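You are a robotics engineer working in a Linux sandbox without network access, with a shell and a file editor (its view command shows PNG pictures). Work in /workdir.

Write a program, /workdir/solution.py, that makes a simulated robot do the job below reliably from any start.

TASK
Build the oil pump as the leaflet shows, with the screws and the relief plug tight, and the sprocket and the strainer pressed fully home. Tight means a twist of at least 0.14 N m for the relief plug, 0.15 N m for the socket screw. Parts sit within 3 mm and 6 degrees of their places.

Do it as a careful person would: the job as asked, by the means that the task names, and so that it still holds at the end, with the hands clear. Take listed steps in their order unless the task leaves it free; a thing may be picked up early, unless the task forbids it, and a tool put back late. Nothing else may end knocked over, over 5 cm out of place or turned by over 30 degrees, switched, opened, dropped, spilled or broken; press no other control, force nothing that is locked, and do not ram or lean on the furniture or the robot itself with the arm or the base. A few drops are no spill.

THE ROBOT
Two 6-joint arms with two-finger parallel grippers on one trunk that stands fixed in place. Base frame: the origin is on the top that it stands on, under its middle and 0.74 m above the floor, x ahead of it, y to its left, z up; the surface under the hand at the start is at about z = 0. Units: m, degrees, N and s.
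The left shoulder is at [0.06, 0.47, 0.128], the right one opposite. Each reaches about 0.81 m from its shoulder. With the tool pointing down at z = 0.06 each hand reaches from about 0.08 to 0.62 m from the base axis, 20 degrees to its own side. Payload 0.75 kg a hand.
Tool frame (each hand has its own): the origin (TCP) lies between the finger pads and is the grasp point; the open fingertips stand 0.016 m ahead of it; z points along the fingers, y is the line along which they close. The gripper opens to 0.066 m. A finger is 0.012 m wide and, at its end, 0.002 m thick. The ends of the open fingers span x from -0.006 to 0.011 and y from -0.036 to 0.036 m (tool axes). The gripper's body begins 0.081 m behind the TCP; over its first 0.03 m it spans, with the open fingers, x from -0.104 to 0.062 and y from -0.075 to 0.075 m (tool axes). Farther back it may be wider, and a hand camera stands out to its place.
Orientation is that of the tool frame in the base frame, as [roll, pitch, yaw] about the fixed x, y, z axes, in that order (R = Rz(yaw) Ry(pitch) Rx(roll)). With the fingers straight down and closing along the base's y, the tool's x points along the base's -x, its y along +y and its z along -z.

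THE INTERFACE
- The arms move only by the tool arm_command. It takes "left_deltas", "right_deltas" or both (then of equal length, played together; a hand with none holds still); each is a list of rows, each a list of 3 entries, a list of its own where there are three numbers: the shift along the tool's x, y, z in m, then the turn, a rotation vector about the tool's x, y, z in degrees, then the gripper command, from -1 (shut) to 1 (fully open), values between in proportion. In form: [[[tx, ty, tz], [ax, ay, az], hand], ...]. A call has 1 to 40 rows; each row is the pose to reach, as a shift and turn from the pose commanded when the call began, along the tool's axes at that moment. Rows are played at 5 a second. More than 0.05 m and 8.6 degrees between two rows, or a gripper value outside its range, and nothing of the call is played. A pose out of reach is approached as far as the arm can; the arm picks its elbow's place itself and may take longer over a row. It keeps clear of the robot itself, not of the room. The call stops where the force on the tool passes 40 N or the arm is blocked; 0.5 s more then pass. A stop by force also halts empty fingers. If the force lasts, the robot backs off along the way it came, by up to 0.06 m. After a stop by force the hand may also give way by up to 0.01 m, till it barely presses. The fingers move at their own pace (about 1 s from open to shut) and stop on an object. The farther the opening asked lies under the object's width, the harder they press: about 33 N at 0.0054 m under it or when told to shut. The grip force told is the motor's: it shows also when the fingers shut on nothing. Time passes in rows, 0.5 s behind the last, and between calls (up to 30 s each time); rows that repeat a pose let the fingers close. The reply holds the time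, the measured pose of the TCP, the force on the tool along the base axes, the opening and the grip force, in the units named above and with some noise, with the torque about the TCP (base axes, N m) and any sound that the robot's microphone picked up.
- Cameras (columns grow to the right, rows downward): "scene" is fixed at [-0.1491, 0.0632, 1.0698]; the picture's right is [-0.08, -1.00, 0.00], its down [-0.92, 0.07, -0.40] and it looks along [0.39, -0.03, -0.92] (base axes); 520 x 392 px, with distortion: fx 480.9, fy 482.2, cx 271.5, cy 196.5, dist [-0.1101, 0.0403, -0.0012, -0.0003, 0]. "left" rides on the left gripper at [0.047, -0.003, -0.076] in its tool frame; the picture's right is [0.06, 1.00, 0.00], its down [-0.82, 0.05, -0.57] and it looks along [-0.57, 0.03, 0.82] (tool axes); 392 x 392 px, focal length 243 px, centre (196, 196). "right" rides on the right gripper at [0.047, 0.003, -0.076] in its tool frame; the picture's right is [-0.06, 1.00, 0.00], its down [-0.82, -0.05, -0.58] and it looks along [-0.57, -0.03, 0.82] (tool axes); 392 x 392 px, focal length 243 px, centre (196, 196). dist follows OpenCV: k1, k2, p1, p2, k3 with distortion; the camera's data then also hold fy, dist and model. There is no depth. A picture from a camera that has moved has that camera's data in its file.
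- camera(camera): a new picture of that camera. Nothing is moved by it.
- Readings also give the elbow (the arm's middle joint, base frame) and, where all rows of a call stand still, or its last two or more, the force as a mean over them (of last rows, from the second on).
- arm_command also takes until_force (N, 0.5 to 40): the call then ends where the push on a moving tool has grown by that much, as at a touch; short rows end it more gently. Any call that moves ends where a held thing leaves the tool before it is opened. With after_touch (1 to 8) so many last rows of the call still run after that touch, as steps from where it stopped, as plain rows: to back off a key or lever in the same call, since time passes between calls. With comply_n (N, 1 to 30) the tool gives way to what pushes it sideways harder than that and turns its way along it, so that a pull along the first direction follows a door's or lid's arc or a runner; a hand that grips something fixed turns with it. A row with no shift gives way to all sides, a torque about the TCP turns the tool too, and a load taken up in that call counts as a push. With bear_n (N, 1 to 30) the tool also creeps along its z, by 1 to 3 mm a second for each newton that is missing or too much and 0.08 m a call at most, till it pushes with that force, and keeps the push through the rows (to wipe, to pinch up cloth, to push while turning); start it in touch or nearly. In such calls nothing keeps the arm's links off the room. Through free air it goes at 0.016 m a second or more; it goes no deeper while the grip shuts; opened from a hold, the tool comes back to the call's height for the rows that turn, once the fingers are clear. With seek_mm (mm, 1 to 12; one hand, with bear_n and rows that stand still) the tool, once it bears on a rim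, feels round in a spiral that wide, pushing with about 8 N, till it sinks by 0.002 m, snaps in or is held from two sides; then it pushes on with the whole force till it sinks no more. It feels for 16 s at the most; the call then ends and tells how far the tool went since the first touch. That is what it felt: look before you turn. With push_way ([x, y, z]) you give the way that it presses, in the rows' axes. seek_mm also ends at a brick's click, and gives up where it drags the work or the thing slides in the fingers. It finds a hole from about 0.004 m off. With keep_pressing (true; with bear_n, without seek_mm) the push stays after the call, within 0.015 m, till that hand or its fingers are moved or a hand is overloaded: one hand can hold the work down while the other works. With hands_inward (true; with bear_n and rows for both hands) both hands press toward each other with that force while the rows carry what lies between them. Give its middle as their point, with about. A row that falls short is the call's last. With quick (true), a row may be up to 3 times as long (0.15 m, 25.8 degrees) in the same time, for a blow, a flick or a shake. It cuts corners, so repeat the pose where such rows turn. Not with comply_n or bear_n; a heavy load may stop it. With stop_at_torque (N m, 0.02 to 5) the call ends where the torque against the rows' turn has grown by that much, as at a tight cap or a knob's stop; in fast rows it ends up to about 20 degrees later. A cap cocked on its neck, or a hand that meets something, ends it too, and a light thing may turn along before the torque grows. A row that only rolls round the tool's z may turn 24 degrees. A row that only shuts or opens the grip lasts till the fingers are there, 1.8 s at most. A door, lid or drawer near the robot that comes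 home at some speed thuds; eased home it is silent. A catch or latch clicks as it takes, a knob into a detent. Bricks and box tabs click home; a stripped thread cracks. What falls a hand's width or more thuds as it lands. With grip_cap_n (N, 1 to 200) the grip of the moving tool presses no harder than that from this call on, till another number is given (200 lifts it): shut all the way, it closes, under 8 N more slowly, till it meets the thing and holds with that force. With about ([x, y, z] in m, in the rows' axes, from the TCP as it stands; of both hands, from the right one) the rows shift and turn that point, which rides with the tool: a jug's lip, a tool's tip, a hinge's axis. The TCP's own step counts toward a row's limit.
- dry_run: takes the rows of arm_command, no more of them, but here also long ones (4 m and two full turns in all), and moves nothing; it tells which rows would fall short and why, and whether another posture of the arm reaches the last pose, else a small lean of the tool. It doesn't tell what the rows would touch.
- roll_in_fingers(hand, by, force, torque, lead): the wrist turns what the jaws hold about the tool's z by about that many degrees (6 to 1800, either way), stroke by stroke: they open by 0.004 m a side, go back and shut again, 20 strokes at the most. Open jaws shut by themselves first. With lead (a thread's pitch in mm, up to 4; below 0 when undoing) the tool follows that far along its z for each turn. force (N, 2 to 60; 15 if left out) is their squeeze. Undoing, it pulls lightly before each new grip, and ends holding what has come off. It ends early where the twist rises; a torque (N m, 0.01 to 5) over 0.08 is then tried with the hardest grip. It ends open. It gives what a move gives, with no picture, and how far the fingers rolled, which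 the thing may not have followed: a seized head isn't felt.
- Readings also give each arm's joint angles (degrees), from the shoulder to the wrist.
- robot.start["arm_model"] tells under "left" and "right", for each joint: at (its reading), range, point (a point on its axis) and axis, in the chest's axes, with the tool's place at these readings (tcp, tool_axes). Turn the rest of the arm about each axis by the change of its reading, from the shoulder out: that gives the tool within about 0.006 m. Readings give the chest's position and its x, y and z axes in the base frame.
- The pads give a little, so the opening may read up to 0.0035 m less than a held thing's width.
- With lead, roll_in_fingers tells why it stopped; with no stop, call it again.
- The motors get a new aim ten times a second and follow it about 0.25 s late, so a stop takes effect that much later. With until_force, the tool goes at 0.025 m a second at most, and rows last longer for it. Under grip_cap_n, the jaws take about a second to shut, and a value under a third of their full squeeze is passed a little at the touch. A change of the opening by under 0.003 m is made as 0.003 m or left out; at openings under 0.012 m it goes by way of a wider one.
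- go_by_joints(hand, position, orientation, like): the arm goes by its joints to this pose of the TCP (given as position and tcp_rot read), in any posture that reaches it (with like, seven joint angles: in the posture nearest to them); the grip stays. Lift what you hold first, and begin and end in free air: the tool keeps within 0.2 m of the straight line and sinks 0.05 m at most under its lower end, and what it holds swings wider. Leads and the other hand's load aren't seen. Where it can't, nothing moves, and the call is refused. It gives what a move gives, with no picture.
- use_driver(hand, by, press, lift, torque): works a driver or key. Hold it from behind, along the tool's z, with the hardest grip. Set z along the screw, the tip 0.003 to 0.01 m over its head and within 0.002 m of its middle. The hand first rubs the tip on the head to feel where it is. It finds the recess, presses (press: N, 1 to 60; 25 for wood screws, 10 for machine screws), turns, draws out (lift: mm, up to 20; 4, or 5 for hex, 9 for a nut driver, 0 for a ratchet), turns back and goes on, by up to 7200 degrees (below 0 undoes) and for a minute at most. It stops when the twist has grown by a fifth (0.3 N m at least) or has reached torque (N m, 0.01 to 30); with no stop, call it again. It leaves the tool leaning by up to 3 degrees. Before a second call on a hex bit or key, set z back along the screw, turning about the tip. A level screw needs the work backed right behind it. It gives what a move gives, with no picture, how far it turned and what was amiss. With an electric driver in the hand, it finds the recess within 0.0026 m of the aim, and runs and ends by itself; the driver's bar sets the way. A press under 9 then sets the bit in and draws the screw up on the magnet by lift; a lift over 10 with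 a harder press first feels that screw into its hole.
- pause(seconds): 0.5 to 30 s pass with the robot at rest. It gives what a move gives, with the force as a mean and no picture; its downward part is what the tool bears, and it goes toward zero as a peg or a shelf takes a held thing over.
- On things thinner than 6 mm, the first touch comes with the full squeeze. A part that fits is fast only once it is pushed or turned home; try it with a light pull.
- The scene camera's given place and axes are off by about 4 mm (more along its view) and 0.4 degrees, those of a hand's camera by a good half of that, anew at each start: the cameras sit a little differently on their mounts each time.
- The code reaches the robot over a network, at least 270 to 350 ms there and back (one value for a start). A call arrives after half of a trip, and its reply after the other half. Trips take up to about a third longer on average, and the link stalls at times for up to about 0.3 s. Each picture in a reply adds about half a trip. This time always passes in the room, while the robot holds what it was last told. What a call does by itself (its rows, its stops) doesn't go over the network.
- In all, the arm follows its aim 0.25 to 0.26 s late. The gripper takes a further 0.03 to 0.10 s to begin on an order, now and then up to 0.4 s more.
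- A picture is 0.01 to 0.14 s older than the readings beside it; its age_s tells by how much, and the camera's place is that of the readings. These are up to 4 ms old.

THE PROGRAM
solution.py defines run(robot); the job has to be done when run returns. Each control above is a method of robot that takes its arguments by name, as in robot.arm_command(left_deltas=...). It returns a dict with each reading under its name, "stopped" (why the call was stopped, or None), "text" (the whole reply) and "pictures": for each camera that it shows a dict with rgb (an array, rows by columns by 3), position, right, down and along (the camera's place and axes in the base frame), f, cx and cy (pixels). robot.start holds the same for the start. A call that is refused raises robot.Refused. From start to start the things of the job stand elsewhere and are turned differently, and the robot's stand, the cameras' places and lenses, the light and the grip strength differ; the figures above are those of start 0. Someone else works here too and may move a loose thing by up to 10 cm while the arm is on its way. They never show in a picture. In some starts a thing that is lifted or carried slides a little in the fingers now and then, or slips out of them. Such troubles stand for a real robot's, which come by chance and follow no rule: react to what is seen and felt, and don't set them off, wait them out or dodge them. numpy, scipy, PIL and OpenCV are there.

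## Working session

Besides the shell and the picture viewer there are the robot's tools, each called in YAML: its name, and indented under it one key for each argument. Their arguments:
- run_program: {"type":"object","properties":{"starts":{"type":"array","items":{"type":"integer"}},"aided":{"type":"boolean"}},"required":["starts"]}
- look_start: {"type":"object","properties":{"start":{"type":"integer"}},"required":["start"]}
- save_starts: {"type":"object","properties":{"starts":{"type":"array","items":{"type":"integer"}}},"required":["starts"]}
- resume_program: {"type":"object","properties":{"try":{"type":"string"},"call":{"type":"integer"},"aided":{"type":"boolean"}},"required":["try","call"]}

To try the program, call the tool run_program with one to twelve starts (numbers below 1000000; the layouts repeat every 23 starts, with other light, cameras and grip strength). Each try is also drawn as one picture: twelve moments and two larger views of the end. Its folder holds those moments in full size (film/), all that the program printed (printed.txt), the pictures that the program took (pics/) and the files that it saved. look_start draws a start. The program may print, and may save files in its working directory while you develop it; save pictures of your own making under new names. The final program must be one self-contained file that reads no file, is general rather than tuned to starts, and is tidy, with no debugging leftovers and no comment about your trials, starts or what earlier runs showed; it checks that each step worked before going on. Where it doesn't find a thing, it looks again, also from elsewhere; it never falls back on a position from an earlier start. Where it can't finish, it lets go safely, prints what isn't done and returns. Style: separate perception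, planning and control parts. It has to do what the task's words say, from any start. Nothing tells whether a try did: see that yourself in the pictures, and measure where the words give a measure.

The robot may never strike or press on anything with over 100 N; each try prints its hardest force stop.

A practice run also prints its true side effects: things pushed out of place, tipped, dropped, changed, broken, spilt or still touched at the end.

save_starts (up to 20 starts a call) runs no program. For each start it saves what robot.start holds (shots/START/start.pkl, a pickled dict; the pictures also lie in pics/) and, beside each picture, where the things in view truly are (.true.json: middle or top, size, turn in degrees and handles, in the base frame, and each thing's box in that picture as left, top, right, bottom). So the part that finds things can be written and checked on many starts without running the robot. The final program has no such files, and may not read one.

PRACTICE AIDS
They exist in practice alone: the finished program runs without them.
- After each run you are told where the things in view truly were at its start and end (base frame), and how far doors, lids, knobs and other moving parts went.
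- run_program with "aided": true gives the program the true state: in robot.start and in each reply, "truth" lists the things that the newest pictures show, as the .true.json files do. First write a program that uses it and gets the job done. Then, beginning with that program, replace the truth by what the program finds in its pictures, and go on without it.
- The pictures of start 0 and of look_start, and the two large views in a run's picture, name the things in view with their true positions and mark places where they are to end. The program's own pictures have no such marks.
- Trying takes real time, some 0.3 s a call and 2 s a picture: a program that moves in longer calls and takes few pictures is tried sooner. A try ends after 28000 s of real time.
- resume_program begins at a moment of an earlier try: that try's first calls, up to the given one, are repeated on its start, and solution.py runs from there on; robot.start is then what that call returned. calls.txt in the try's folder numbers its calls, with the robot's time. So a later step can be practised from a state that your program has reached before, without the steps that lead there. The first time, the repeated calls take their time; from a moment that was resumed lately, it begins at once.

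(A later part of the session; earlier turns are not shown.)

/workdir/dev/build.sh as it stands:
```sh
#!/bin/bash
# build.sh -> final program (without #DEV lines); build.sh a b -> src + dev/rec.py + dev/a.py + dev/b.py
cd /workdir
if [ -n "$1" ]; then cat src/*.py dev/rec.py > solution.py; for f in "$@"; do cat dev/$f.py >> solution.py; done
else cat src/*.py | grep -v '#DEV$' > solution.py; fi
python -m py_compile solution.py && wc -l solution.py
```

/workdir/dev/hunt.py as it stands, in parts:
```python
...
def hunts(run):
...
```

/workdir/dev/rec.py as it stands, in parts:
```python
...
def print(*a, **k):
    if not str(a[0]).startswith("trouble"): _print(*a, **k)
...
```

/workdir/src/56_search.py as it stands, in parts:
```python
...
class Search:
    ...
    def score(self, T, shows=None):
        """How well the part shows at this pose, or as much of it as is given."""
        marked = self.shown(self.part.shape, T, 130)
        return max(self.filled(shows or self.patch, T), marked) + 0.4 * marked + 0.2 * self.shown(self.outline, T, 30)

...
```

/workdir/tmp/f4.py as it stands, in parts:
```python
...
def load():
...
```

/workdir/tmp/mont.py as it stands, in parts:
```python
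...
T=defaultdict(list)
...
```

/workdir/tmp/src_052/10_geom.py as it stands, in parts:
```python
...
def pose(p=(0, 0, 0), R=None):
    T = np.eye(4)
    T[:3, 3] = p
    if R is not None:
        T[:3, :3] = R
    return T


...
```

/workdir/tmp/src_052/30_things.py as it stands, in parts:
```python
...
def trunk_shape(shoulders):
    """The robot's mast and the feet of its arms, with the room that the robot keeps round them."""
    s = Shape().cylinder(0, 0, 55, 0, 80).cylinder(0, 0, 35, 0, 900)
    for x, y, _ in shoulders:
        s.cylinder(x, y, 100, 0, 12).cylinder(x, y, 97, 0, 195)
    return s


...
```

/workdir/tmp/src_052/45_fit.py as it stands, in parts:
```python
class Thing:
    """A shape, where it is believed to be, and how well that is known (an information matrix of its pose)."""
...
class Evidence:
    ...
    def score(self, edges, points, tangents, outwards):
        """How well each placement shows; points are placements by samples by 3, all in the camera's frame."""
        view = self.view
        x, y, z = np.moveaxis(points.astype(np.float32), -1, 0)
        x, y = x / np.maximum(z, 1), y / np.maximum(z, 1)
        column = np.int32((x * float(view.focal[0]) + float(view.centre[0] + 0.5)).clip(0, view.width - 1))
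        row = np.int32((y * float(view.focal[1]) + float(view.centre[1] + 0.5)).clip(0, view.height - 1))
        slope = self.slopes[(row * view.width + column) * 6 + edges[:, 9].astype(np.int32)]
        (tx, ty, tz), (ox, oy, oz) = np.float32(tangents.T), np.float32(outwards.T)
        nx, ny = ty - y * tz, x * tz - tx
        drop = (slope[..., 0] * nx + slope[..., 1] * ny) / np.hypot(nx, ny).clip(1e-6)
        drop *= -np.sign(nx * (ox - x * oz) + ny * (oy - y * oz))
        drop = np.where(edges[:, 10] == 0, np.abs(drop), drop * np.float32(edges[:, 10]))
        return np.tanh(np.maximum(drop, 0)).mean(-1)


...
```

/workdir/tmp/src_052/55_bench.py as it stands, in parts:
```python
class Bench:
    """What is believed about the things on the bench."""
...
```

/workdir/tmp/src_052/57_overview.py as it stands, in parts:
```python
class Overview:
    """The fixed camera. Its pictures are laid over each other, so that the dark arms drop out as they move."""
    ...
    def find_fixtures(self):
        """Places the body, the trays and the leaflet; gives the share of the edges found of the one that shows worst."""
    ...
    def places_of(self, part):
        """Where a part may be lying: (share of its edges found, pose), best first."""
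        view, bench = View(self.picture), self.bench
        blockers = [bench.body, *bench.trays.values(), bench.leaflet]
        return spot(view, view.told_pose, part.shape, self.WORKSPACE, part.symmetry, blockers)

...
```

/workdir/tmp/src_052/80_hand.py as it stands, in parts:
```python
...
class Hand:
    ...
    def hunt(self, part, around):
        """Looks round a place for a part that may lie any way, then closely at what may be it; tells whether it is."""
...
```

```bash
cd /workdir && sed -i 's/(row \* view.width + column) \* 6 + edges/(row * view.width + column) * (ANY + 1) + edges/' src/45_fit.py && grep -n "ANY\|MIX\|GREEN\|\[:, 9\]\|\* 6\b\|== 5\b\|range(5)\|range(6)" src/*.py | grep -v "src/30_" | cut -c1-200; cat src/40_view.py
```

```text
src/20_shape.py:5:BRIGHT, BLUE, RED, GREEN, ANY = range(5)
src/40_view.py:8:    MIX = np.array([[0.33, 0.45, 0.22], [-0.8, 0.0, 0.8], [1.0, -1.0, 0.0], [-1.0, 1.0, 0.0]])
src/40_view.py:71:        channel, sign = edges[:, 9].astype(int), edges[:, 10:11]
src/40_view.py:72:        response = np.einsum("nkc,nc->nk", drop, self.MIX[np.minimum(channel, GREEN)])
src/40_view.py:74:        response[channel == ANY] = np.linalg.norm(drop[channel == ANY], axis=2) / 1.5
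src/45_fit.py:42:        self.priors.append((camera, information_of([1e-4] * 6) if camera_information is None else camera_information))
src/45_fit.py:64:            swell = own[:, 10] * (own[:, 9] == BRIGHT)
src/45_fit.py:121:        channels = np.concatenate([soft @ view.MIX.T.astype(np.float32), soft.mean(2, keepdims=True)], axis=2)
src/45_fit.py:133:        slope = self.slopes[(row * view.width + column) * (ANY + 1) + edges[:, 9].astype(np.int32)]
src/56_search.py:35:        self.part, self.patch, self.outline = part, Outline(part.shape, BRIGHT, 1), Outline(part.shape, ANY, 0)
src/62_calibration.py:8:    SPREAD = np.r_[[1.2] * 3, [3.0] * 3, [0.3] * 6, [0.12] * 2, 9, 9, 3, 0.5, 0.5, 1.2, [0.7] * 3, [0.15] * 3, [1.3] * 3]
src/62_calibration.py:30:        keep = np.r_[np.ones(len(self.SPREAD)), [share] * 6]
src/65_arm.py:9:        self.states = np.array([[0.0] * 6, [0, -0.165, -0.15, -0.55, -0.45, 0],
src/90_job.py:152:        for _ in range(6):
# ---------------------------------------------------------------------------------------------------------
# Perception: pictures and edge fitting
# ---------------------------------------------------------------------------------------------------------

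class View:
    """One picture with its lens, split into the colour channels that the edge search uses."""

    MIX = np.array([[0.33, 0.45, 0.22], [-0.8, 0.0, 0.8], [1.0, -1.0, 0.0], [-1.0, 1.0, 0.0]])

    def __init__(self, picture):
        self.rgb = np.asarray(picture["rgb"], np.float32)
        self.rgb = self.rgb * np.clip(120 / (np.median(self.rgb) + 1), 1.0, 1.6)
        self.focal = np.array([picture["f"], picture.get("fy", picture["f"])], float)
        self.centre = np.array([picture["cx"], picture["cy"]], float) - 0.5
        self.free = np.ones(self.rgb.shape[:2], np.uint8)
        if np.any(picture.get("dist", 0)):
            self.straighten(np.asarray(picture["dist"], float))
        axes = np.array([picture["right"], picture["down"], picture["along"]]).T
        self.told_pose = pose(np.asarray(picture["position"]) * 1000, nearest_rotation(axes))
        self.smooth = cv2.GaussianBlur(self.rgb, (0, 0), 0.6)
        self.height, self.width = self.free.shape

    def straighten(self, distortion, border=20):
        """Takes the lens's distortion out of the picture."""
        before, after = (np.r_[np.c_[np.diag(self.focal), self.centre + shift], [(0, 0, 1)]] for shift in (0, border))
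        size = tuple(int(n) + 2 * border for n in self.free.shape[::-1])
        maps = cv2.initUndistortRectifyMap(before, distortion, None, after, size, cv2.CV_32FC1)
        self.rgb = cv2.remap(self.rgb, *maps, cv2.INTER_CUBIC, borderMode=cv2.BORDER_REPLICATE)
        self.free, self.centre = cv2.remap(self.free, *maps, cv2.INTER_NEAREST), self.centre + border

    def project(self, points):
        """Pixels of points given in the camera's frame."""
        return points[..., :2] / np.maximum(points[..., 2:], 1.0) * self.focal + self.centre

    def silhouette(self, shape, in_camera, margin=0, solids=slice(None)):
        mask = np.zeros_like(self.free)
        for points, _ in shape.solids[solids]:
            pixels = self.project(apply(in_camera, points)).clip(-2000, 2000)
            cv2.fillConvexPoly(mask, cv2.convexHull(np.int32(pixels.round())), 1)
        if margin:
            mask = cv2.dilate(mask, cv2.getStructuringElement(cv2.MORPH_ELLIPSE, (2 * margin + 1,) * 2))
        return mask

    def is_free(self, pixels):
        column, row = np.int32(pixels[..., 0].round()), np.int32(pixels[..., 1].round())
        inside = (column >= 3) & (column < self.width - 3) & (row >= 3) & (row < self.height - 3)
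        return inside & (self.free[row.clip(0, self.height - 1), column.clip(0, self.width - 1)] > 0)

    def colours(self, pixels):
        flat = pixels.reshape(-1, 2)
        values = [map_coordinates(self.smooth[..., c], (flat[:, 1], flat[:, 0]), order=1, mode="nearest")
                  for c in range(3)]
        return np.stack(values, -1).reshape(pixels.shape[:-1] + (3,))

    def place_edges(self, edges, in_camera):
        """Pixels of edge samples and their outward normals in the picture."""
        points = apply(in_camera, edges[:, :3])
        pixels = self.project(points)
        tangent = unit(self.project(points + 0.1 * edges[:, 3:6] @ in_camera[:3, :3].T) - pixels)
        outward = self.project(points + 0.1 * edges[:, 6:9] @ in_camera[:3, :3].T) - pixels
        normals = np.c_[tangent[:, 1], -tangent[:, 0]]
        return pixels, normals * np.sign((normals * outward).sum(1) + 1e-12)[:, None]

    def edge_responses(self, edges, pixels, normals, reach, step=0.5):
        """How much each place along each normal looks like the wanted edge: (offsets, responses)."""
        offsets = np.arange(-reach - 1, reach + 1.01, step)
        sideways = np.array([-0.8, 0.8])[:, None, None, None] * np.c_[-normals[:, 1], normals[:, 0]][:, None]
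        colours = self.colours(pixels[:, None] + offsets[:, None] * normals[:, None] + sideways).mean(0)
        gap = int(round(1 / step))
        drop = colours[:, :-2 * gap] - colours[:, 2 * gap:]
        channel, sign = edges[:, 9].astype(int), edges[:, 10:11]
        response = np.einsum("nkc,nc->nk", drop, self.MIX[np.minimum(channel, GREEN)])
        response = np.where(sign == 0, np.abs(response), response * sign)
        response[channel == ANY] = np.linalg.norm(drop[channel == ANY], axis=2) / 1.5
        return offsets[gap:-gap], response

    def find_edges(self, edges, pixels, normals, reach):
        """The offset along each normal to the likeliest edge, and that edge's contrast."""
        offsets, response = self.edge_responses(edges, pixels, normals, reach)
        mid = response[:, 1:-1]
        peaks = (mid >= response[:, :-2]) & (mid > response[:, 2:])
        merit = np.where(peaks, np.sqrt(np.maximum(mid, 0)), 0) * np.exp(-0.5 * (offsets[1:-1] / reach) ** 2)
        rows, best = np.arange(len(edges)), merit.argmax(1) + 1
        a, b, c = response[rows, best - 1], response[rows, best], response[rows, best + 1]
        fraction = np.clip(0.5 * (a - c) / np.minimum(a - 2 * b + c, -1e-6), -0.5, 0.5)
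        return offsets[best] + fraction * (offsets[1] - offsets[0]), np.where(merit.max(1) > 0, b, 0.0)
```

```bash
cd /workdir && cat src/57_overview.py; cat tmp/hz.py; cat dev/hunt.py
```

```text
class Overview:
    """The fixed camera. Its pictures are laid over each other, so that the dark arms drop out as they move."""

    WORKSPACE = np.array([(-100, -550), (600, 680)])

    def __init__(self, robot, bench):
        self.robot, self.bench = robot, bench
        self.picture = robot.start["pictures"]["scene"]

    def shoot(self, afresh=False):
        picture = self.robot.camera(camera="scene")["pictures"]["scene"]
        old, new = (np.asarray(p["rgb"], np.float32) for p in (self.picture, picture))
        hidden = (old.max(axis=2) > new.max(axis=2) + 12) & (not afresh)
        self.picture = {**picture, "rgb": np.where(hidden[..., None], old, new)}

    def find_fixtures(self):
        """Places the body, the trays and the leaflet; gives the share of the edges found of the one that shows worst."""
        view, bench, found, shares = View(self.picture), self.bench, [], []

        def find(thing, area):
            share, thing.pose = (spot(view, view.told_pose, thing.shape, area, 90, found) or [(0.0, thing.pose)])[0]
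            found.append(thing)
            shares.append(share)

        find(bench.body, ((50, -250), (480, 350)))
        middle = bench.body.pose[:2, 3]
        for side, area in (("left", ((-200, 120), (200, 400))), ("right", ((-200, -400), (200, -120)))):
            find(bench.trays[side], middle + area)
            bench.trays[side].information = information_of([2.5, 2.5, 0.05, 0.02, 0.02, 0.8])
        find(bench.leaflet, middle + ((50, -350), (350, 350)))
        log("fixtures", np.array(shares))  #DEV
        bench.seat_parts()
        return min(shares)

    def places_of(self, part):
        """Where a part may be lying: (share of its edges found, pose), best first."""
        view, bench = View(self.picture), self.bench
        blockers = [bench.body, *bench.trays.values(), bench.leaflet]
        return spot(view, view.told_pose, part.shape, self.WORKSPACE, part.symmetry, blockers)

    def darkness(self, point):
        """How dark the picture is round a point of the bench, as where the robot hides it."""
        view = View(self.picture)
        around = point + np.stack(np.meshgrid(*[np.linspace(-80, 80, 9)] * 2, [0]), -1).reshape(-1, 3)
        pixels = view.project(apply(inverse(view.told_pose), around))
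        return np.mean((view.colours(pixels).max(1) < 0.6 * np.median(view.rgb)) | ~view.is_free(pixels))


exec(open('/workdir/dev/hunt.py').read())
for d in sorted(glob.glob('runs/04[237]*/hunts.pkl')+glob.glob('runs/05[12]*/hunts.pkl')):
    run=d.split('/')[1]; n=0
    for h,bench,part,s,pl in hunts(run):
        T=h['T']; c=apply(T,part.middle)
        tr=min(h['truth'],key=lambda t:np.linalg.norm(np.array(t['centre'])*1000-apply(h['shift'],c)),default=None)
        if tr is None or np.linalg.norm(np.array(tr['centre'])*1000-apply(h['shift'],c))>15: continue
        if part.groove: print(run,'piston true',tr['tilt'],'->',round(tilt_of(s.right_way_round(T))),round(s.groove_contrast(T)))
        if s.seat is not None and np.abs(s.seat[:2,3]-c[:2]).max()<24 and n<2:
            n+=1; t=time.time(); f=s.poses_in_seat(True); sc,B=max(f,key=lambda i:i[0])
            print(run,part.name,'true tilt',tr['tilt'],'z',tr['foot_top_z'],'old %.2f'%s.score(T),'upright %.2f'%max(a for a,b in f if tilt_of(b)<2),'best %.2f'%sc,'tilt',round(tilt_of(B)),'off',np.array(tr['centre'])*1000-apply(h['shift']@B,part.middle),'%.1fs'%(time.time()-t))
exec(open('/workdir/dev/lib.py').read())
def hunts(run):
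    st=pickle.load(open(f'runs/{run}/rec.pkl','rb'))[0]
    class R: start=st
    for h in pickle.load(open(f'runs/{run}/hunts.pkl','rb')):
        bench=Bench(Thing('robot',trunk_shape([(60,470,0),(60,-470,0)]))); th=dict(h['things'])
        for t in bench.fixtures()+bench.parts: t.pose=th.get(t.name)
        part=bench.part(h['name']); s=Search(bench,part)
        for pic,cam,M,op in h['pics']:
            v=View(pic); v.free=1-v.silhouette(fingers_shape(op),inverse(M),3); s.add(v,cam)
        part.pose,part.where=h['T'],ASTRAY
        yield h,bench,part,s,[Planner(Arm(R,side),bench) for side in ('left','right')]
def crops(s,T,size=110,strange=False):
    out=[]
    for v,cam in (s.strange_views if strange else s.plain_views):
        if strange: v=copy.copy(v); v.rgb=np.where(v.free[...,None]>0,v.rgb*2.5,(0,0,120))
        im=overlay(v,cam,[Thing('x',s.outline,T)],s.things,scale=2,mask=False); x,y=np.int32(v.project(apply(inverse(cam)@T,s.part.middle))*2).clip(0,780)
        out.append(np.pad(im,((size,size),(size,size),(0,0)))[y:y+2*size,x:x+2*size])
    return out
```

```bash
cd /workdir && cat > tmp/same.py <<'E'
import sys,glob,pickle,time
src=sys.argv[1]
exec(open('/workdir/dev/hunt.py').read().replace("exec(open('/workdir/dev/lib.py').read())","exec(open('/workdir/dev/lib.py').read().replace('/workdir/src/','/workdir/'+src+'/'))"))
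for n in (0,7,11):
    st=pickle.load(open(f'shots/{n}/start.pkl','rb'))
    class R: start=st
    bench=Bench(Thing('robot',trunk_shape([(60,470,0),(60,-470,0)])))
    o=Overview(R,bench); print(n,round(o.find_fixtures(),4),bench.body.pose[:3,3],bench.leaflet.pose[:3,3])
    for name in ('cover','idler gear','sprocket','seal'):
        p=o.places_of(bench.part(name)); print('  ',name,[(round(s,4),T[:3,3]) for s,T in p[:1]])
for run in sorted(glob.glob('runs/052*/hunts.pkl'))[:2]:
    for h,bench,part,s,pl in list(hunts(run.split('/')[1]))[:1]:
        print(part.name,round(s.score(h['T']),5))
E
(python tmp/same.py src > tmp/o0.txt 2>&1 &  python tmp/same.py tmp/src_052 > tmp/o1.txt 2>&1; wait); cat tmp/o0.txt; diff tmp/o0.txt tmp/o1.txt && echo SAME; cat src/90_job.py
```

```text
0 0.6047 [245.34  85.79  -0.18] [405.08 -64.33  -0.02]
   cover [(0.2603, array([ 539.74, -282.88,   -0.  ]))]
   idler gear [(0.3355, array([432.04, 382.02,   0.  ]))]
   sprocket [(0.9124, array([ 233.83, -323.95,   -0.  ]))]
Traceback (most recent call last):
  File "/workdir/tmp/same.py", line 10, in <module>
    p=o.places_of(bench.part(name)); print('  ',name,[(round(s,4),T[:3,3]) for s,T in p[:1]])
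                  ~~~~~~~~~~^^^^^^
  File "/workdir/src/55_bench.py", line 11, in part
    return next(p for p in self.parts if p.name == name)
StopIteration
9c9
<   File "/workdir/src/55_bench.py", line 11, in part
---
>   File "/workdir/tmp/src_052/55_bench.py", line 11, in part
# ---------------------------------------------------------------------------------------------------------
# The job
# ---------------------------------------------------------------------------------------------------------

class Job:
    TRIES = 6

    def __init__(self, robot):
        self.robot, self.bench = robot, Bench(None)
        self.overview = Overview(robot, self.bench)
        self.hands = [Hand(robot, side, self.bench) for side in ("left", "right")]
        self.bench.trunk = Thing("robot", trunk_shape([hand.arm.chain.points[1] for hand in self.hands]))
        self.active, self.retrying = None, False

    def steps(self):
        """The steps in the leaflet's order: (what it does, how, with what)."""
        steps = [("find the things on the bench", self.survey)]
        steps += [(f"find the {hand.side} hand's place", self.get_bearings, hand) for hand in self.hands]
        for _, alike in itertools.groupby(self.bench.parts, lambda part: part.lead):
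            alike = list(alike)
            steps += [(f"fit the {part.name}", self.fit, part) for part in alike]
            steps += [(f"tighten the {part.name}", self.tighten, part) for part in alike if part.lead]
        return steps

    def do(self):
        """Does the steps; gives those that are not done."""
        steps = self.steps()
        while steps and self.persist(*steps[0][1:]):
            dev_step(self, steps[0][0], len(self.steps()) - len(steps))  #DEV
            steps.pop(0)
        self.persist(self.clear_hands)
        return [step[0] for step in steps]

    def persist(self, step, *things):
        """Tries a step till it works, each time from the state that the last try has left."""
        for attempt in range(self.TRIES):
            self.retrying = attempt > 0
            try:
                if attempt and self.active:
                    self.active.back_off()
                if self.active and self.active.held and (attempt > 1 or self.active.plan.turn is None):
                    self.active.put_down()
                step(*things)
                return True
            except (Trouble, self.robot.Refused) as trouble:
                print(f"trouble: {trouble}")
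                dev_trouble(self, trouble)  #DEV
        return False

    def rest_pose(self, hand):
        return hand.planner.beside_shoulder(215, -20, 240)

    def use(self, hand):
        """Gives the bench to one hand."""
        if self.active not in (None, hand):
            self.active.travel(self.rest_pose(self.active))
        self.active = hand

    def clear_hands(self):
        if self.active:
            self.active.back_off()
            if self.active.held:
                self.active.put_down()
        self.use(None)

    def survey(self):
        """Finds the things on the bench with the fixed camera, moving the arms out of its view."""
        for hand in self.hands:
            hand.arm.relax()
        for radius, bearing in ((215, -20), (340, 0), (215, -20)):
            for hand in self.hands:
                hand.arm.follow([hand.arm.chain.reach(hand.planner.beside_shoulder(radius, bearing, 240))])
            self.overview.shoot()
            if bearing < 0 and (share := self.overview.find_fixtures()) > 0.5:
                break
        if share < 0.3:
            raise Trouble("the pump body, a tray or the leaflet doesn't show")
        for part in self.bench.loose():
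            part.pose = next((T for share, T in self.overview.places_of(part) if share > 0.45), None)
        dev_survey(self)  #DEV

    def get_bearings(self, hand):
        """Lets a hand find its camera's place on it, its own place over the bench, and its tray."""
        arm, bench, inward = hand.arm, self.bench, -np.sign(hand.arm.chain.points[1][1])
        self.use(hand)
        arm.follow([arm.chain.reach(pose((150, -300 * inward, 200), pointing_down(0, -20)))])
        for opening in (25, 66):
            arm.grip(opening)
            hand.eye.learn_mount()
        body, tray, fixes = apply(bench.body.pose, (0, 0, 40)), bench.trays[hand.side], 0
        for yaw, distance in ((50, 270), (95, 200), (20, 240), (70, 220)):
            if fixes < 2 and hand.go_to_see(body, distance, yaw * inward):
                fixes += hand.look()[1] is not None
        if fixes < 2:
            raise Trouble(f"the {hand.side} hand's camera doesn't show the pump body")
        for yaw, distance in ((10, 260), (50, 230), (30, 280), (75, 250)):
            if fixes < 4 and hand.go_to_see((body + tray.pose[:3, 3]) / 2, distance, yaw * inward):
                fit = hand.look(tray)[1]
                if fit and fit.share(tray) > 0.4:
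                    tray.pose, tray.information = fit.pose_of(tray), np.linalg.inv(fit.covariance_of(tray))
                    fixes += 1
        if fixes < 3:
            raise Trouble(f"the {hand.side} hand's camera doesn't show its tray")
        tray.information = None
        bench.seat_parts()
        dev_survey(self)  #DEV

    def places_to_look(self, part):
        """Where it was and round that, where the fixed camera suspects it, and all over the bench, hidden places first."""
        if part.pose is not None:
            last = part.pose[:3, 3] * (1, 1, 0)
            yield from [last] + [last + 110 * heading(angle) for angle in range(45, 360, 90) if part.where == LOST]
        if not part.seat:
            self.use(None)
            self.overview.shoot(afresh=True)
            yield from [T[:3, 3] for share, T in self.overview.places_of(part)[:3] if share > 0.28]
        grid = [np.array([x, y, 0.0]) for x in (70, 220, 380) for y in range(-380, 501, 145)]
        yield from sorted(grid, key=lambda point: -self.overview.darkness(point))

    def find(self, part):
        for place in self.places_to_look(part):
            hand = self.hands[int(place[1] < self.bench.body.pose[1, 3] - 80)]
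            if np.linalg.norm(hand.planner.outward_to(place)) < 110:
                continue
            self.use(hand)
            try:
                if part.where == LOST:
                    if hand.hunt(part, place):
                        return
                elif hand.go_to_see(place, 200, hand.planner.bearing_of(place)) and hand.scan(part, place, 160):
                    return
            except Trouble as trouble:
                print(f"trouble: {trouble}")
                dev_trouble(self, trouble)  #DEV
                hand.back_off()
        if part.where == LOOSE and part.pose is not None:
            part.where = LOST
        raise Trouble(f"the {part.name} is nowhere to be seen")

    def plan(self, part):
        """The best plan for a part, and the hand for it."""
        for way in (Planner.fitting, Planner.rescue)[int(tilt_of(part.pose) > 3):]:
            plans = [way(hand.planner, part) for hand in self.hands]
            if np.isfinite(min(plans).cost):
                return min(plans), self.hands[plans.index(min(plans))]
        part.where, part.pose = (LOST, part.pose) if part.seat or part.where == ASTRAY else (LOOSE, None)
        raise Trouble(f"the {part.name} can't be taken")

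    def fetch(self, part):
        """Takes a part with the hand that fits it best; one that lies badly is first set down better."""
        missing = part.pose is None
        for _ in range(6):
            if missing or part.where == LOST:
                self.find(part)
            plan, hand = self.plan(part)
            log(part.name, hand.side, "cost", plan.cost, "tool", to_angles((part.pose @ plan.hold)[:3, :3]), "turn", plan.turn, "tilt", plan.tilt)  #DEV
            self.use(hand)
            try:
                missing = not hand.pick(part, plan)
            except Trouble:
                part.failed_holds.append((hand.side, plan.hold))
                if part.where == ASTRAY or (part.where == SEATED and len(part.failed_holds) > 1):
                    part.where = LOST
                raise
            if hand.held and plan.turn is not None:
                return
            if hand.held:
                hand.put_down()
        raise Trouble(f"the {part.name} can't be taken")

    def fit(self, part):
        """Puts a part in its place and makes sure that it is home."""
        if part.where not in (HELD, PLACED):
            self.fetch(part)
        if part.where == HELD:
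            self.active.insert()
        rise = self.active.measure(part)
        if part.lead:
            if not self.check_thread(part, rise):
                part.where = LOST
                raise Trouble(f"the {part.name} isn't in its place")
        elif part.push and not (part.snaps and self.active.arm.has_heard("snap")):
            self.press_home(part, rise or 0.0)
        elif not part.push and not (part.sinks if rise is None else abs(rise) < 2.5):
            self.press_home(part, rise or 0.0)

    def check_thread(self, part, rise):
        """Rights a threaded part till it shows upright in its place; tells whether it is there at all."""
        felt = []
        while (rise is None or part.pose[2, 3] + rise > part.let_go + 3) and len(felt) < (4 if any(felt) else 2):
            self.use(self.hands[0])
            felt.append(Turner(self.active, part, 15).straighten(crosswise=len(felt) % 2))
            rise = self.active.measure(part)
        if rise is not None and rise > 3:
            part.pose = shifted(part.pose, UP * rise)
        return rise is not None or any(felt)

    def press_home(self, part, rise):
        self.use(self.hands[0])
        left = self.active.press_home(part, rise)
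        log("OVER", part.name, left)  #DEV
        if left < -3 and not part.sinks:
            part.where = LOST
            raise Trouble(f"the {part.name} isn't in its place")
        if left > (0.8 if part.snaps else 1.8) and not self.active.arm.has_heard("snap"):
            if left > (12 if part.push else 4):
                part.where = STUCK
                part.pose = shifted(part.pose, UP * (part.pressed_at[1] + left - part.height - part.home))
            raise Trouble(f"the {part.name} stays {left:.1f} mm over its place")

    def tighten(self, part):
        self.use(self.hands[0])
        if self.retrying:
            Turner(self.active, part).hover()
            self.check_thread(part, self.active.measure(part))
        twist = Turner(self.active, part).run()
        log("TWIST", part.name, twist)  #DEV
        if twist < part.tight + 0.045:
            raise Trouble(f"the {part.name} has borne only {twist:.2f} N m")
        print(f"The {part.name} is tightened with {twist:.2f} N m.")


def run(robot):
    left = Job(robot).do()
    print("Not done: " + "; ".join(left) if left else "The oil pump is built.")
```

```bash
cd /workdir && sed -i "s/for name in ('cover','idler gear','sprocket','seal'):/for name in [p.name for p in bench.loose()]:/" tmp/same.py && (python tmp/same.py src > tmp/o0.txt 2>&1 &  python tmp/same.py tmp/src_052 > tmp/o1.txt 2>&1; wait); cat tmp/o0.txt; diff tmp/o0.txt tmp/o1.txt && echo SAME; grep -n "\.force\b" src/*.py; dev/build.sh; python -m pyflakes solution.py 2>&1 | head
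```

```text
0 0.6047 [245.34  85.79  -0.18] [405.08 -64.33  -0.02]
   idler gear [(0.3355, array([432.04, 382.02,   0.  ]))]
   cover [(0.2603, array([ 539.74, -282.88,   -0.  ]))]
   shaft seal [(1.0, array([ 210.59, -256.43,   -0.  ]))]
   sprocket [(0.9124, array([ 233.83, -323.95,   -0.  ]))]
7 0.6434 [238.87  98.1   -0.05] [416.79 100.65  -0.02]
   idler gear [(0.9548, array([ 62.8, 329.3,  -0. ]))]
   cover [(0.2553, array([333.87, 277.87,  -0.  ]))]
   shaft seal [(1.0, array([  83.69, -185.17,    0.  ]))]
   sprocket [(0.9051, array([ 153.76, -310.15,   -0.  ]))]
11 0.7751 [201.    47.95  -0.03] [365.24  46.12   0.02]
   idler gear [(0.8581, array([ 78.71, 346.2 ,  -0.01]))]
   cover [(0.8837, array([364.29, 375.97,  -0.  ]))]
   shaft seal [(0.8667, array([  96.71, -202.34,   -0.  ]))]
   sprocket [(0.8696, array([ 237.5 , -340.06,   -0.  ]))]
idler gear 0.81995
dowel 1 0.99536
SAME
src/65_arm.py:62:        self.force = reading("ft_force")  #DEV
src/80_hand.py:316:            log("  tips", force, difference(arm.tool(), tool), "F", arm.force, arm.has_heard("snap"))  #DEV
2476 solution.py
python3.13: No module named pyflakes
```

run_program:
  starts: [43,44]
  aided: false

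```text
start 43: the program ran to its end; ended at 1935 s after 943 calls; force stops 0; side effects: none; picture: runs/054_start43/film.png
truly, at the start (base frame, m): idler pin middle [0.3, 0.295, 0.023], turned -90.0 degrees; drive gear middle [0.3, 0.349, 0.05], turned -90.0 degrees; idler gear middle [0.277, 0.41, 0.012], turned -81.0 degrees; relief piston middle [0.275, -0.104, 0.015], turned -90.0 degrees; relief spring middle [0.275, -0.14, 0.015], turned -90.0 degrees; pump cover middle [0.403, 0.472, 0.014], turned -108.0 degrees; shaft seal middle [0.107, -0.279, 0.005], turned -90.0 degrees; relief plug middle [0.225, -0.178, 0.019], turned -90.0 degrees; chain sprocket middle [0.368, -0.287, 0.009], turned -59.0 degrees; oil strainer middle [0.21, 0.35, 0.044], turned -90.0 degrees; socket screw middle [0.207, -0.14, 0.018], turned -90.0 degrees; socket screw middle [0.207, -0.104, 0.018], turned -90.0 degrees; socket screw middle [0.241, -0.14, 0.018], turned -90.0 degrees; socket screw middle [0.241, -0.104, 0.018], turned -90.0 degrees; hex key middle [0.307, -0.178, 0.07], turned -90.0 degrees; leaflet middle [0.506, 0.15, 0.133], turned -95.0 degrees
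truly, at the end (base frame, m): drive gear middle [0.255, 0.111, 0.06], turned -120.0 degrees; pump cover middle [0.255, 0.095, 0.066], turned -90.0 degrees; relief plug middle [0.255, 0.017, 0.068], turned 64.0 degrees; chain sprocket middle [0.255, 0.111, 0.098], turned -135.0 degrees; oil strainer middle [0.255, 0.173, 0.078], turned -105.0 degrees; socket screw middle [0.226, 0.14, 0.056], turned -38.0 degrees; socket screw middle [0.284, 0.05, 0.056], turned 98.0 degrees; socket screw middle [0.226, 0.05, 0.056], turned -154.0 degrees; hex key middle [0.307, -0.178, 0.07], turned -90.0 degrees; leaflet middle [0.506, 0.15, 0.133], turned -95.0 degrees
trouble: the idler gear is nowhere to be seen
The relief plug is tightened with 0.28 N m.
The screw 1 is tightened with 0.30 N m.
The screw 2 is tightened with 0.28 N m.
The screw 3 is tightened with 0.25 N m.
The screw 4 is tightened with 0.26 N m.
The oil pump is built.

start 44: the program ran to its end; ended at 1936 s after 994 calls; force stops 0; side effects: none; picture: runs/054_start44/film.png
truly, at the start (base frame, m): idler gear middle [0.093, 0.348, 0.012], turned -93.0 degrees; relief piston middle [0.275, -0.104, 0.015], turned -90.0 degrees; relief spring middle [0.275, -0.14, 0.015], turned -90.0 degrees; pump cover middle [0.375, 0.487, 0.014], turned -65.0 degrees; shaft seal middle [0.135, -0.284, 0.005], turned -65.0 degrees; relief plug middle [0.225, -0.178, 0.019], turned -90.0 degrees; chain sprocket middle [0.26, -0.312, 0.009], turned -84.0 degrees; oil strainer middle [0.21, 0.35, 0.044], turned -90.0 degrees; socket screw middle [0.207, -0.14, 0.018], turned -90.0 degrees; socket screw middle [0.207, -0.104, 0.018], turned -90.0 degrees; socket screw middle [0.241, -0.14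, 0.018], turned -90.0 degrees; socket screw middle [0.241, -0.104, 0.018], turned -90.0 degrees; hex key middle [0.307, -0.178, 0.07], turned -90.0 degrees; leaflet middle [0.492, 0.181, 0.133], turned -94.0 degrees
truly, at the end (base frame, m): drive gear middle [0.255, 0.111, 0.06], turned -119.0 degrees; pump cover middle [0.255, 0.095, 0.066], turned -90.0 degrees; relief plug middle [0.255, 0.017, 0.068], turned 94.0 degrees; chain sprocket middle [0.255, 0.111, 0.098], turned 173.0 degrees; oil strainer middle [0.255, 0.173, 0.078], turned -120.0 degrees; socket screw middle [0.226, 0.14, 0.056], turned -9.0 degrees; socket screw middle [0.284, 0.14, 0.056], turned -2.0 degrees; socket screw middle [0.284, 0.05, 0.056], turned 71.0 degrees; socket screw middle [0.226, 0.05, 0.056], turned 84.0 degrees; hex key middle [0.307, -0.178, 0.07], turned -90.0 degrees; leaflet middle [0.492, 0.181, 0.133], turned -94.0 degrees
The relief plug is tightened with 0.28 N m.
The screw 1 is tightened with 0.29 N m.
The screw 2 is tightened with 0.28 N m.
The screw 3 is tightened with 0.29 N m.
The screw 4 is tightened with 0.25 N m.
trouble: the right arm was stopped: stopped in row 7 (right hand): the held thing left the tool; the commanded pose is now the measured one
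The oil pump is built.
```

View /workdir/runs/054_start44/film.png

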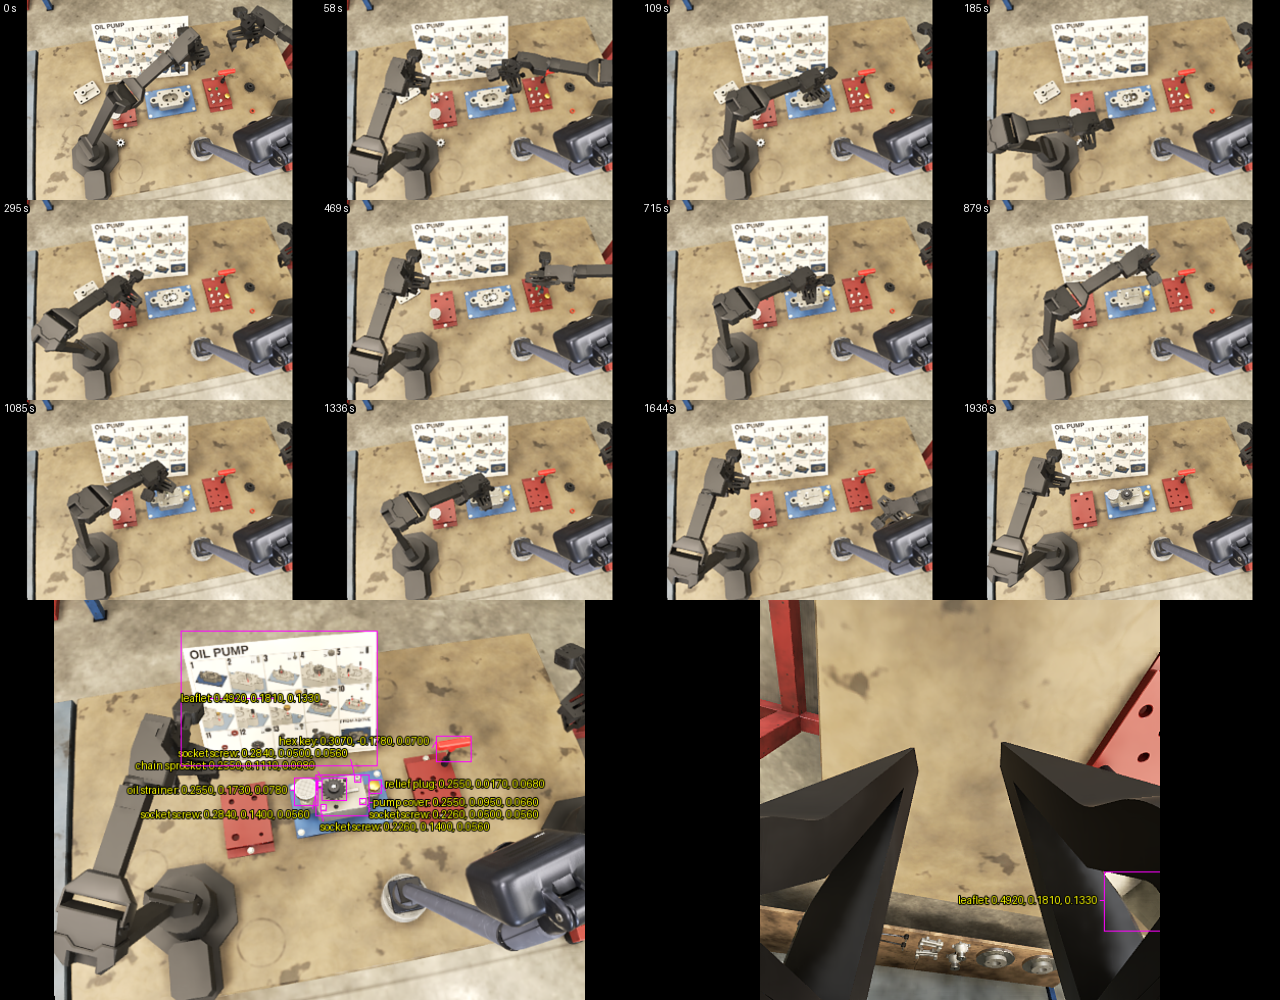

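```bash
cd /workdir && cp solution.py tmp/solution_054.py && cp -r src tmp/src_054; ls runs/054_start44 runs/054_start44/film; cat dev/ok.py
```

```text
runs/054_start44:
calls.txt
film
film.png
pics
printed.txt
solution.py

runs/054_start44/film:
00_0s.png
01_58s.png
02_109s.png
03_185s.png
04_295s.png
05_469s.png
06_715s.png
07_879s.png
08_1085s.png
09_1336s.png
10_1644s.png
11_1936s.png
"""ok.py RUN: last true place of each part against its home, and what was heard."""
import pickle,sys,glob,re,numpy as np
HOME={'idler pin':(0,-16.1,14),'drive gear':(0,16.1,14),'idler gear':(0,-16.1,27),'relief piston':(0,-78,14),'relief spring':(0,-78,36),'relief plug':(0,-78,58),'pump cover':(0,0,52),
 'shaft seal':(0,16.1,79),'chain sprocket':(0,16.1,89),'oil strainer':(0,78,38)}
P=[(n,p) for n,p in HOME.items()]+[('dowel',(x,y,41)) for x,y in ((-31,16),(31,-16))]+[('socket screw',(x,y,42)) for x in (-29,29) for y in (-45,45)]
for f in sorted(glob.glob(f'/workdir/runs/{sys.argv[1]}*/rec.pkl')):
    st,L=pickle.load(open(f,'rb')); L=[l[2] for l in L if isinstance(l[2],dict)]
    key=next(t for r in [st]+L for t in r.get('truth',[]) if t['name']=='hex key'); o=np.array(key['centre'][:2])*1000+[-52,273]
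    out=[]
    for n,p in P:
        ts=[t for r in L for t in r.get('truth',[]) if t['name']==n and np.hypot(*(np.array(t['centre'][:2])*1000-o-p[:2]))<8]
        if not ts: out.append(f'{n}:unseen'); continue
        t=ts[-1]; d=np.r_[np.array(t['centre'][:2])*1000-o-p[:2],t['foot_top_z'][0]*1000-p[2]]
        if np.abs(d).max()>1.45 or t['tilt']>2: out.append(f"{n}:{d.round()} t{t['tilt']}")
    heard=[re.sub(r'\W+',' ',str(r['heard']))[:14] for r in L if r.get('heard')]
    print(f.split('/')[-2],'; '.join(out),'| heard',heard)
```

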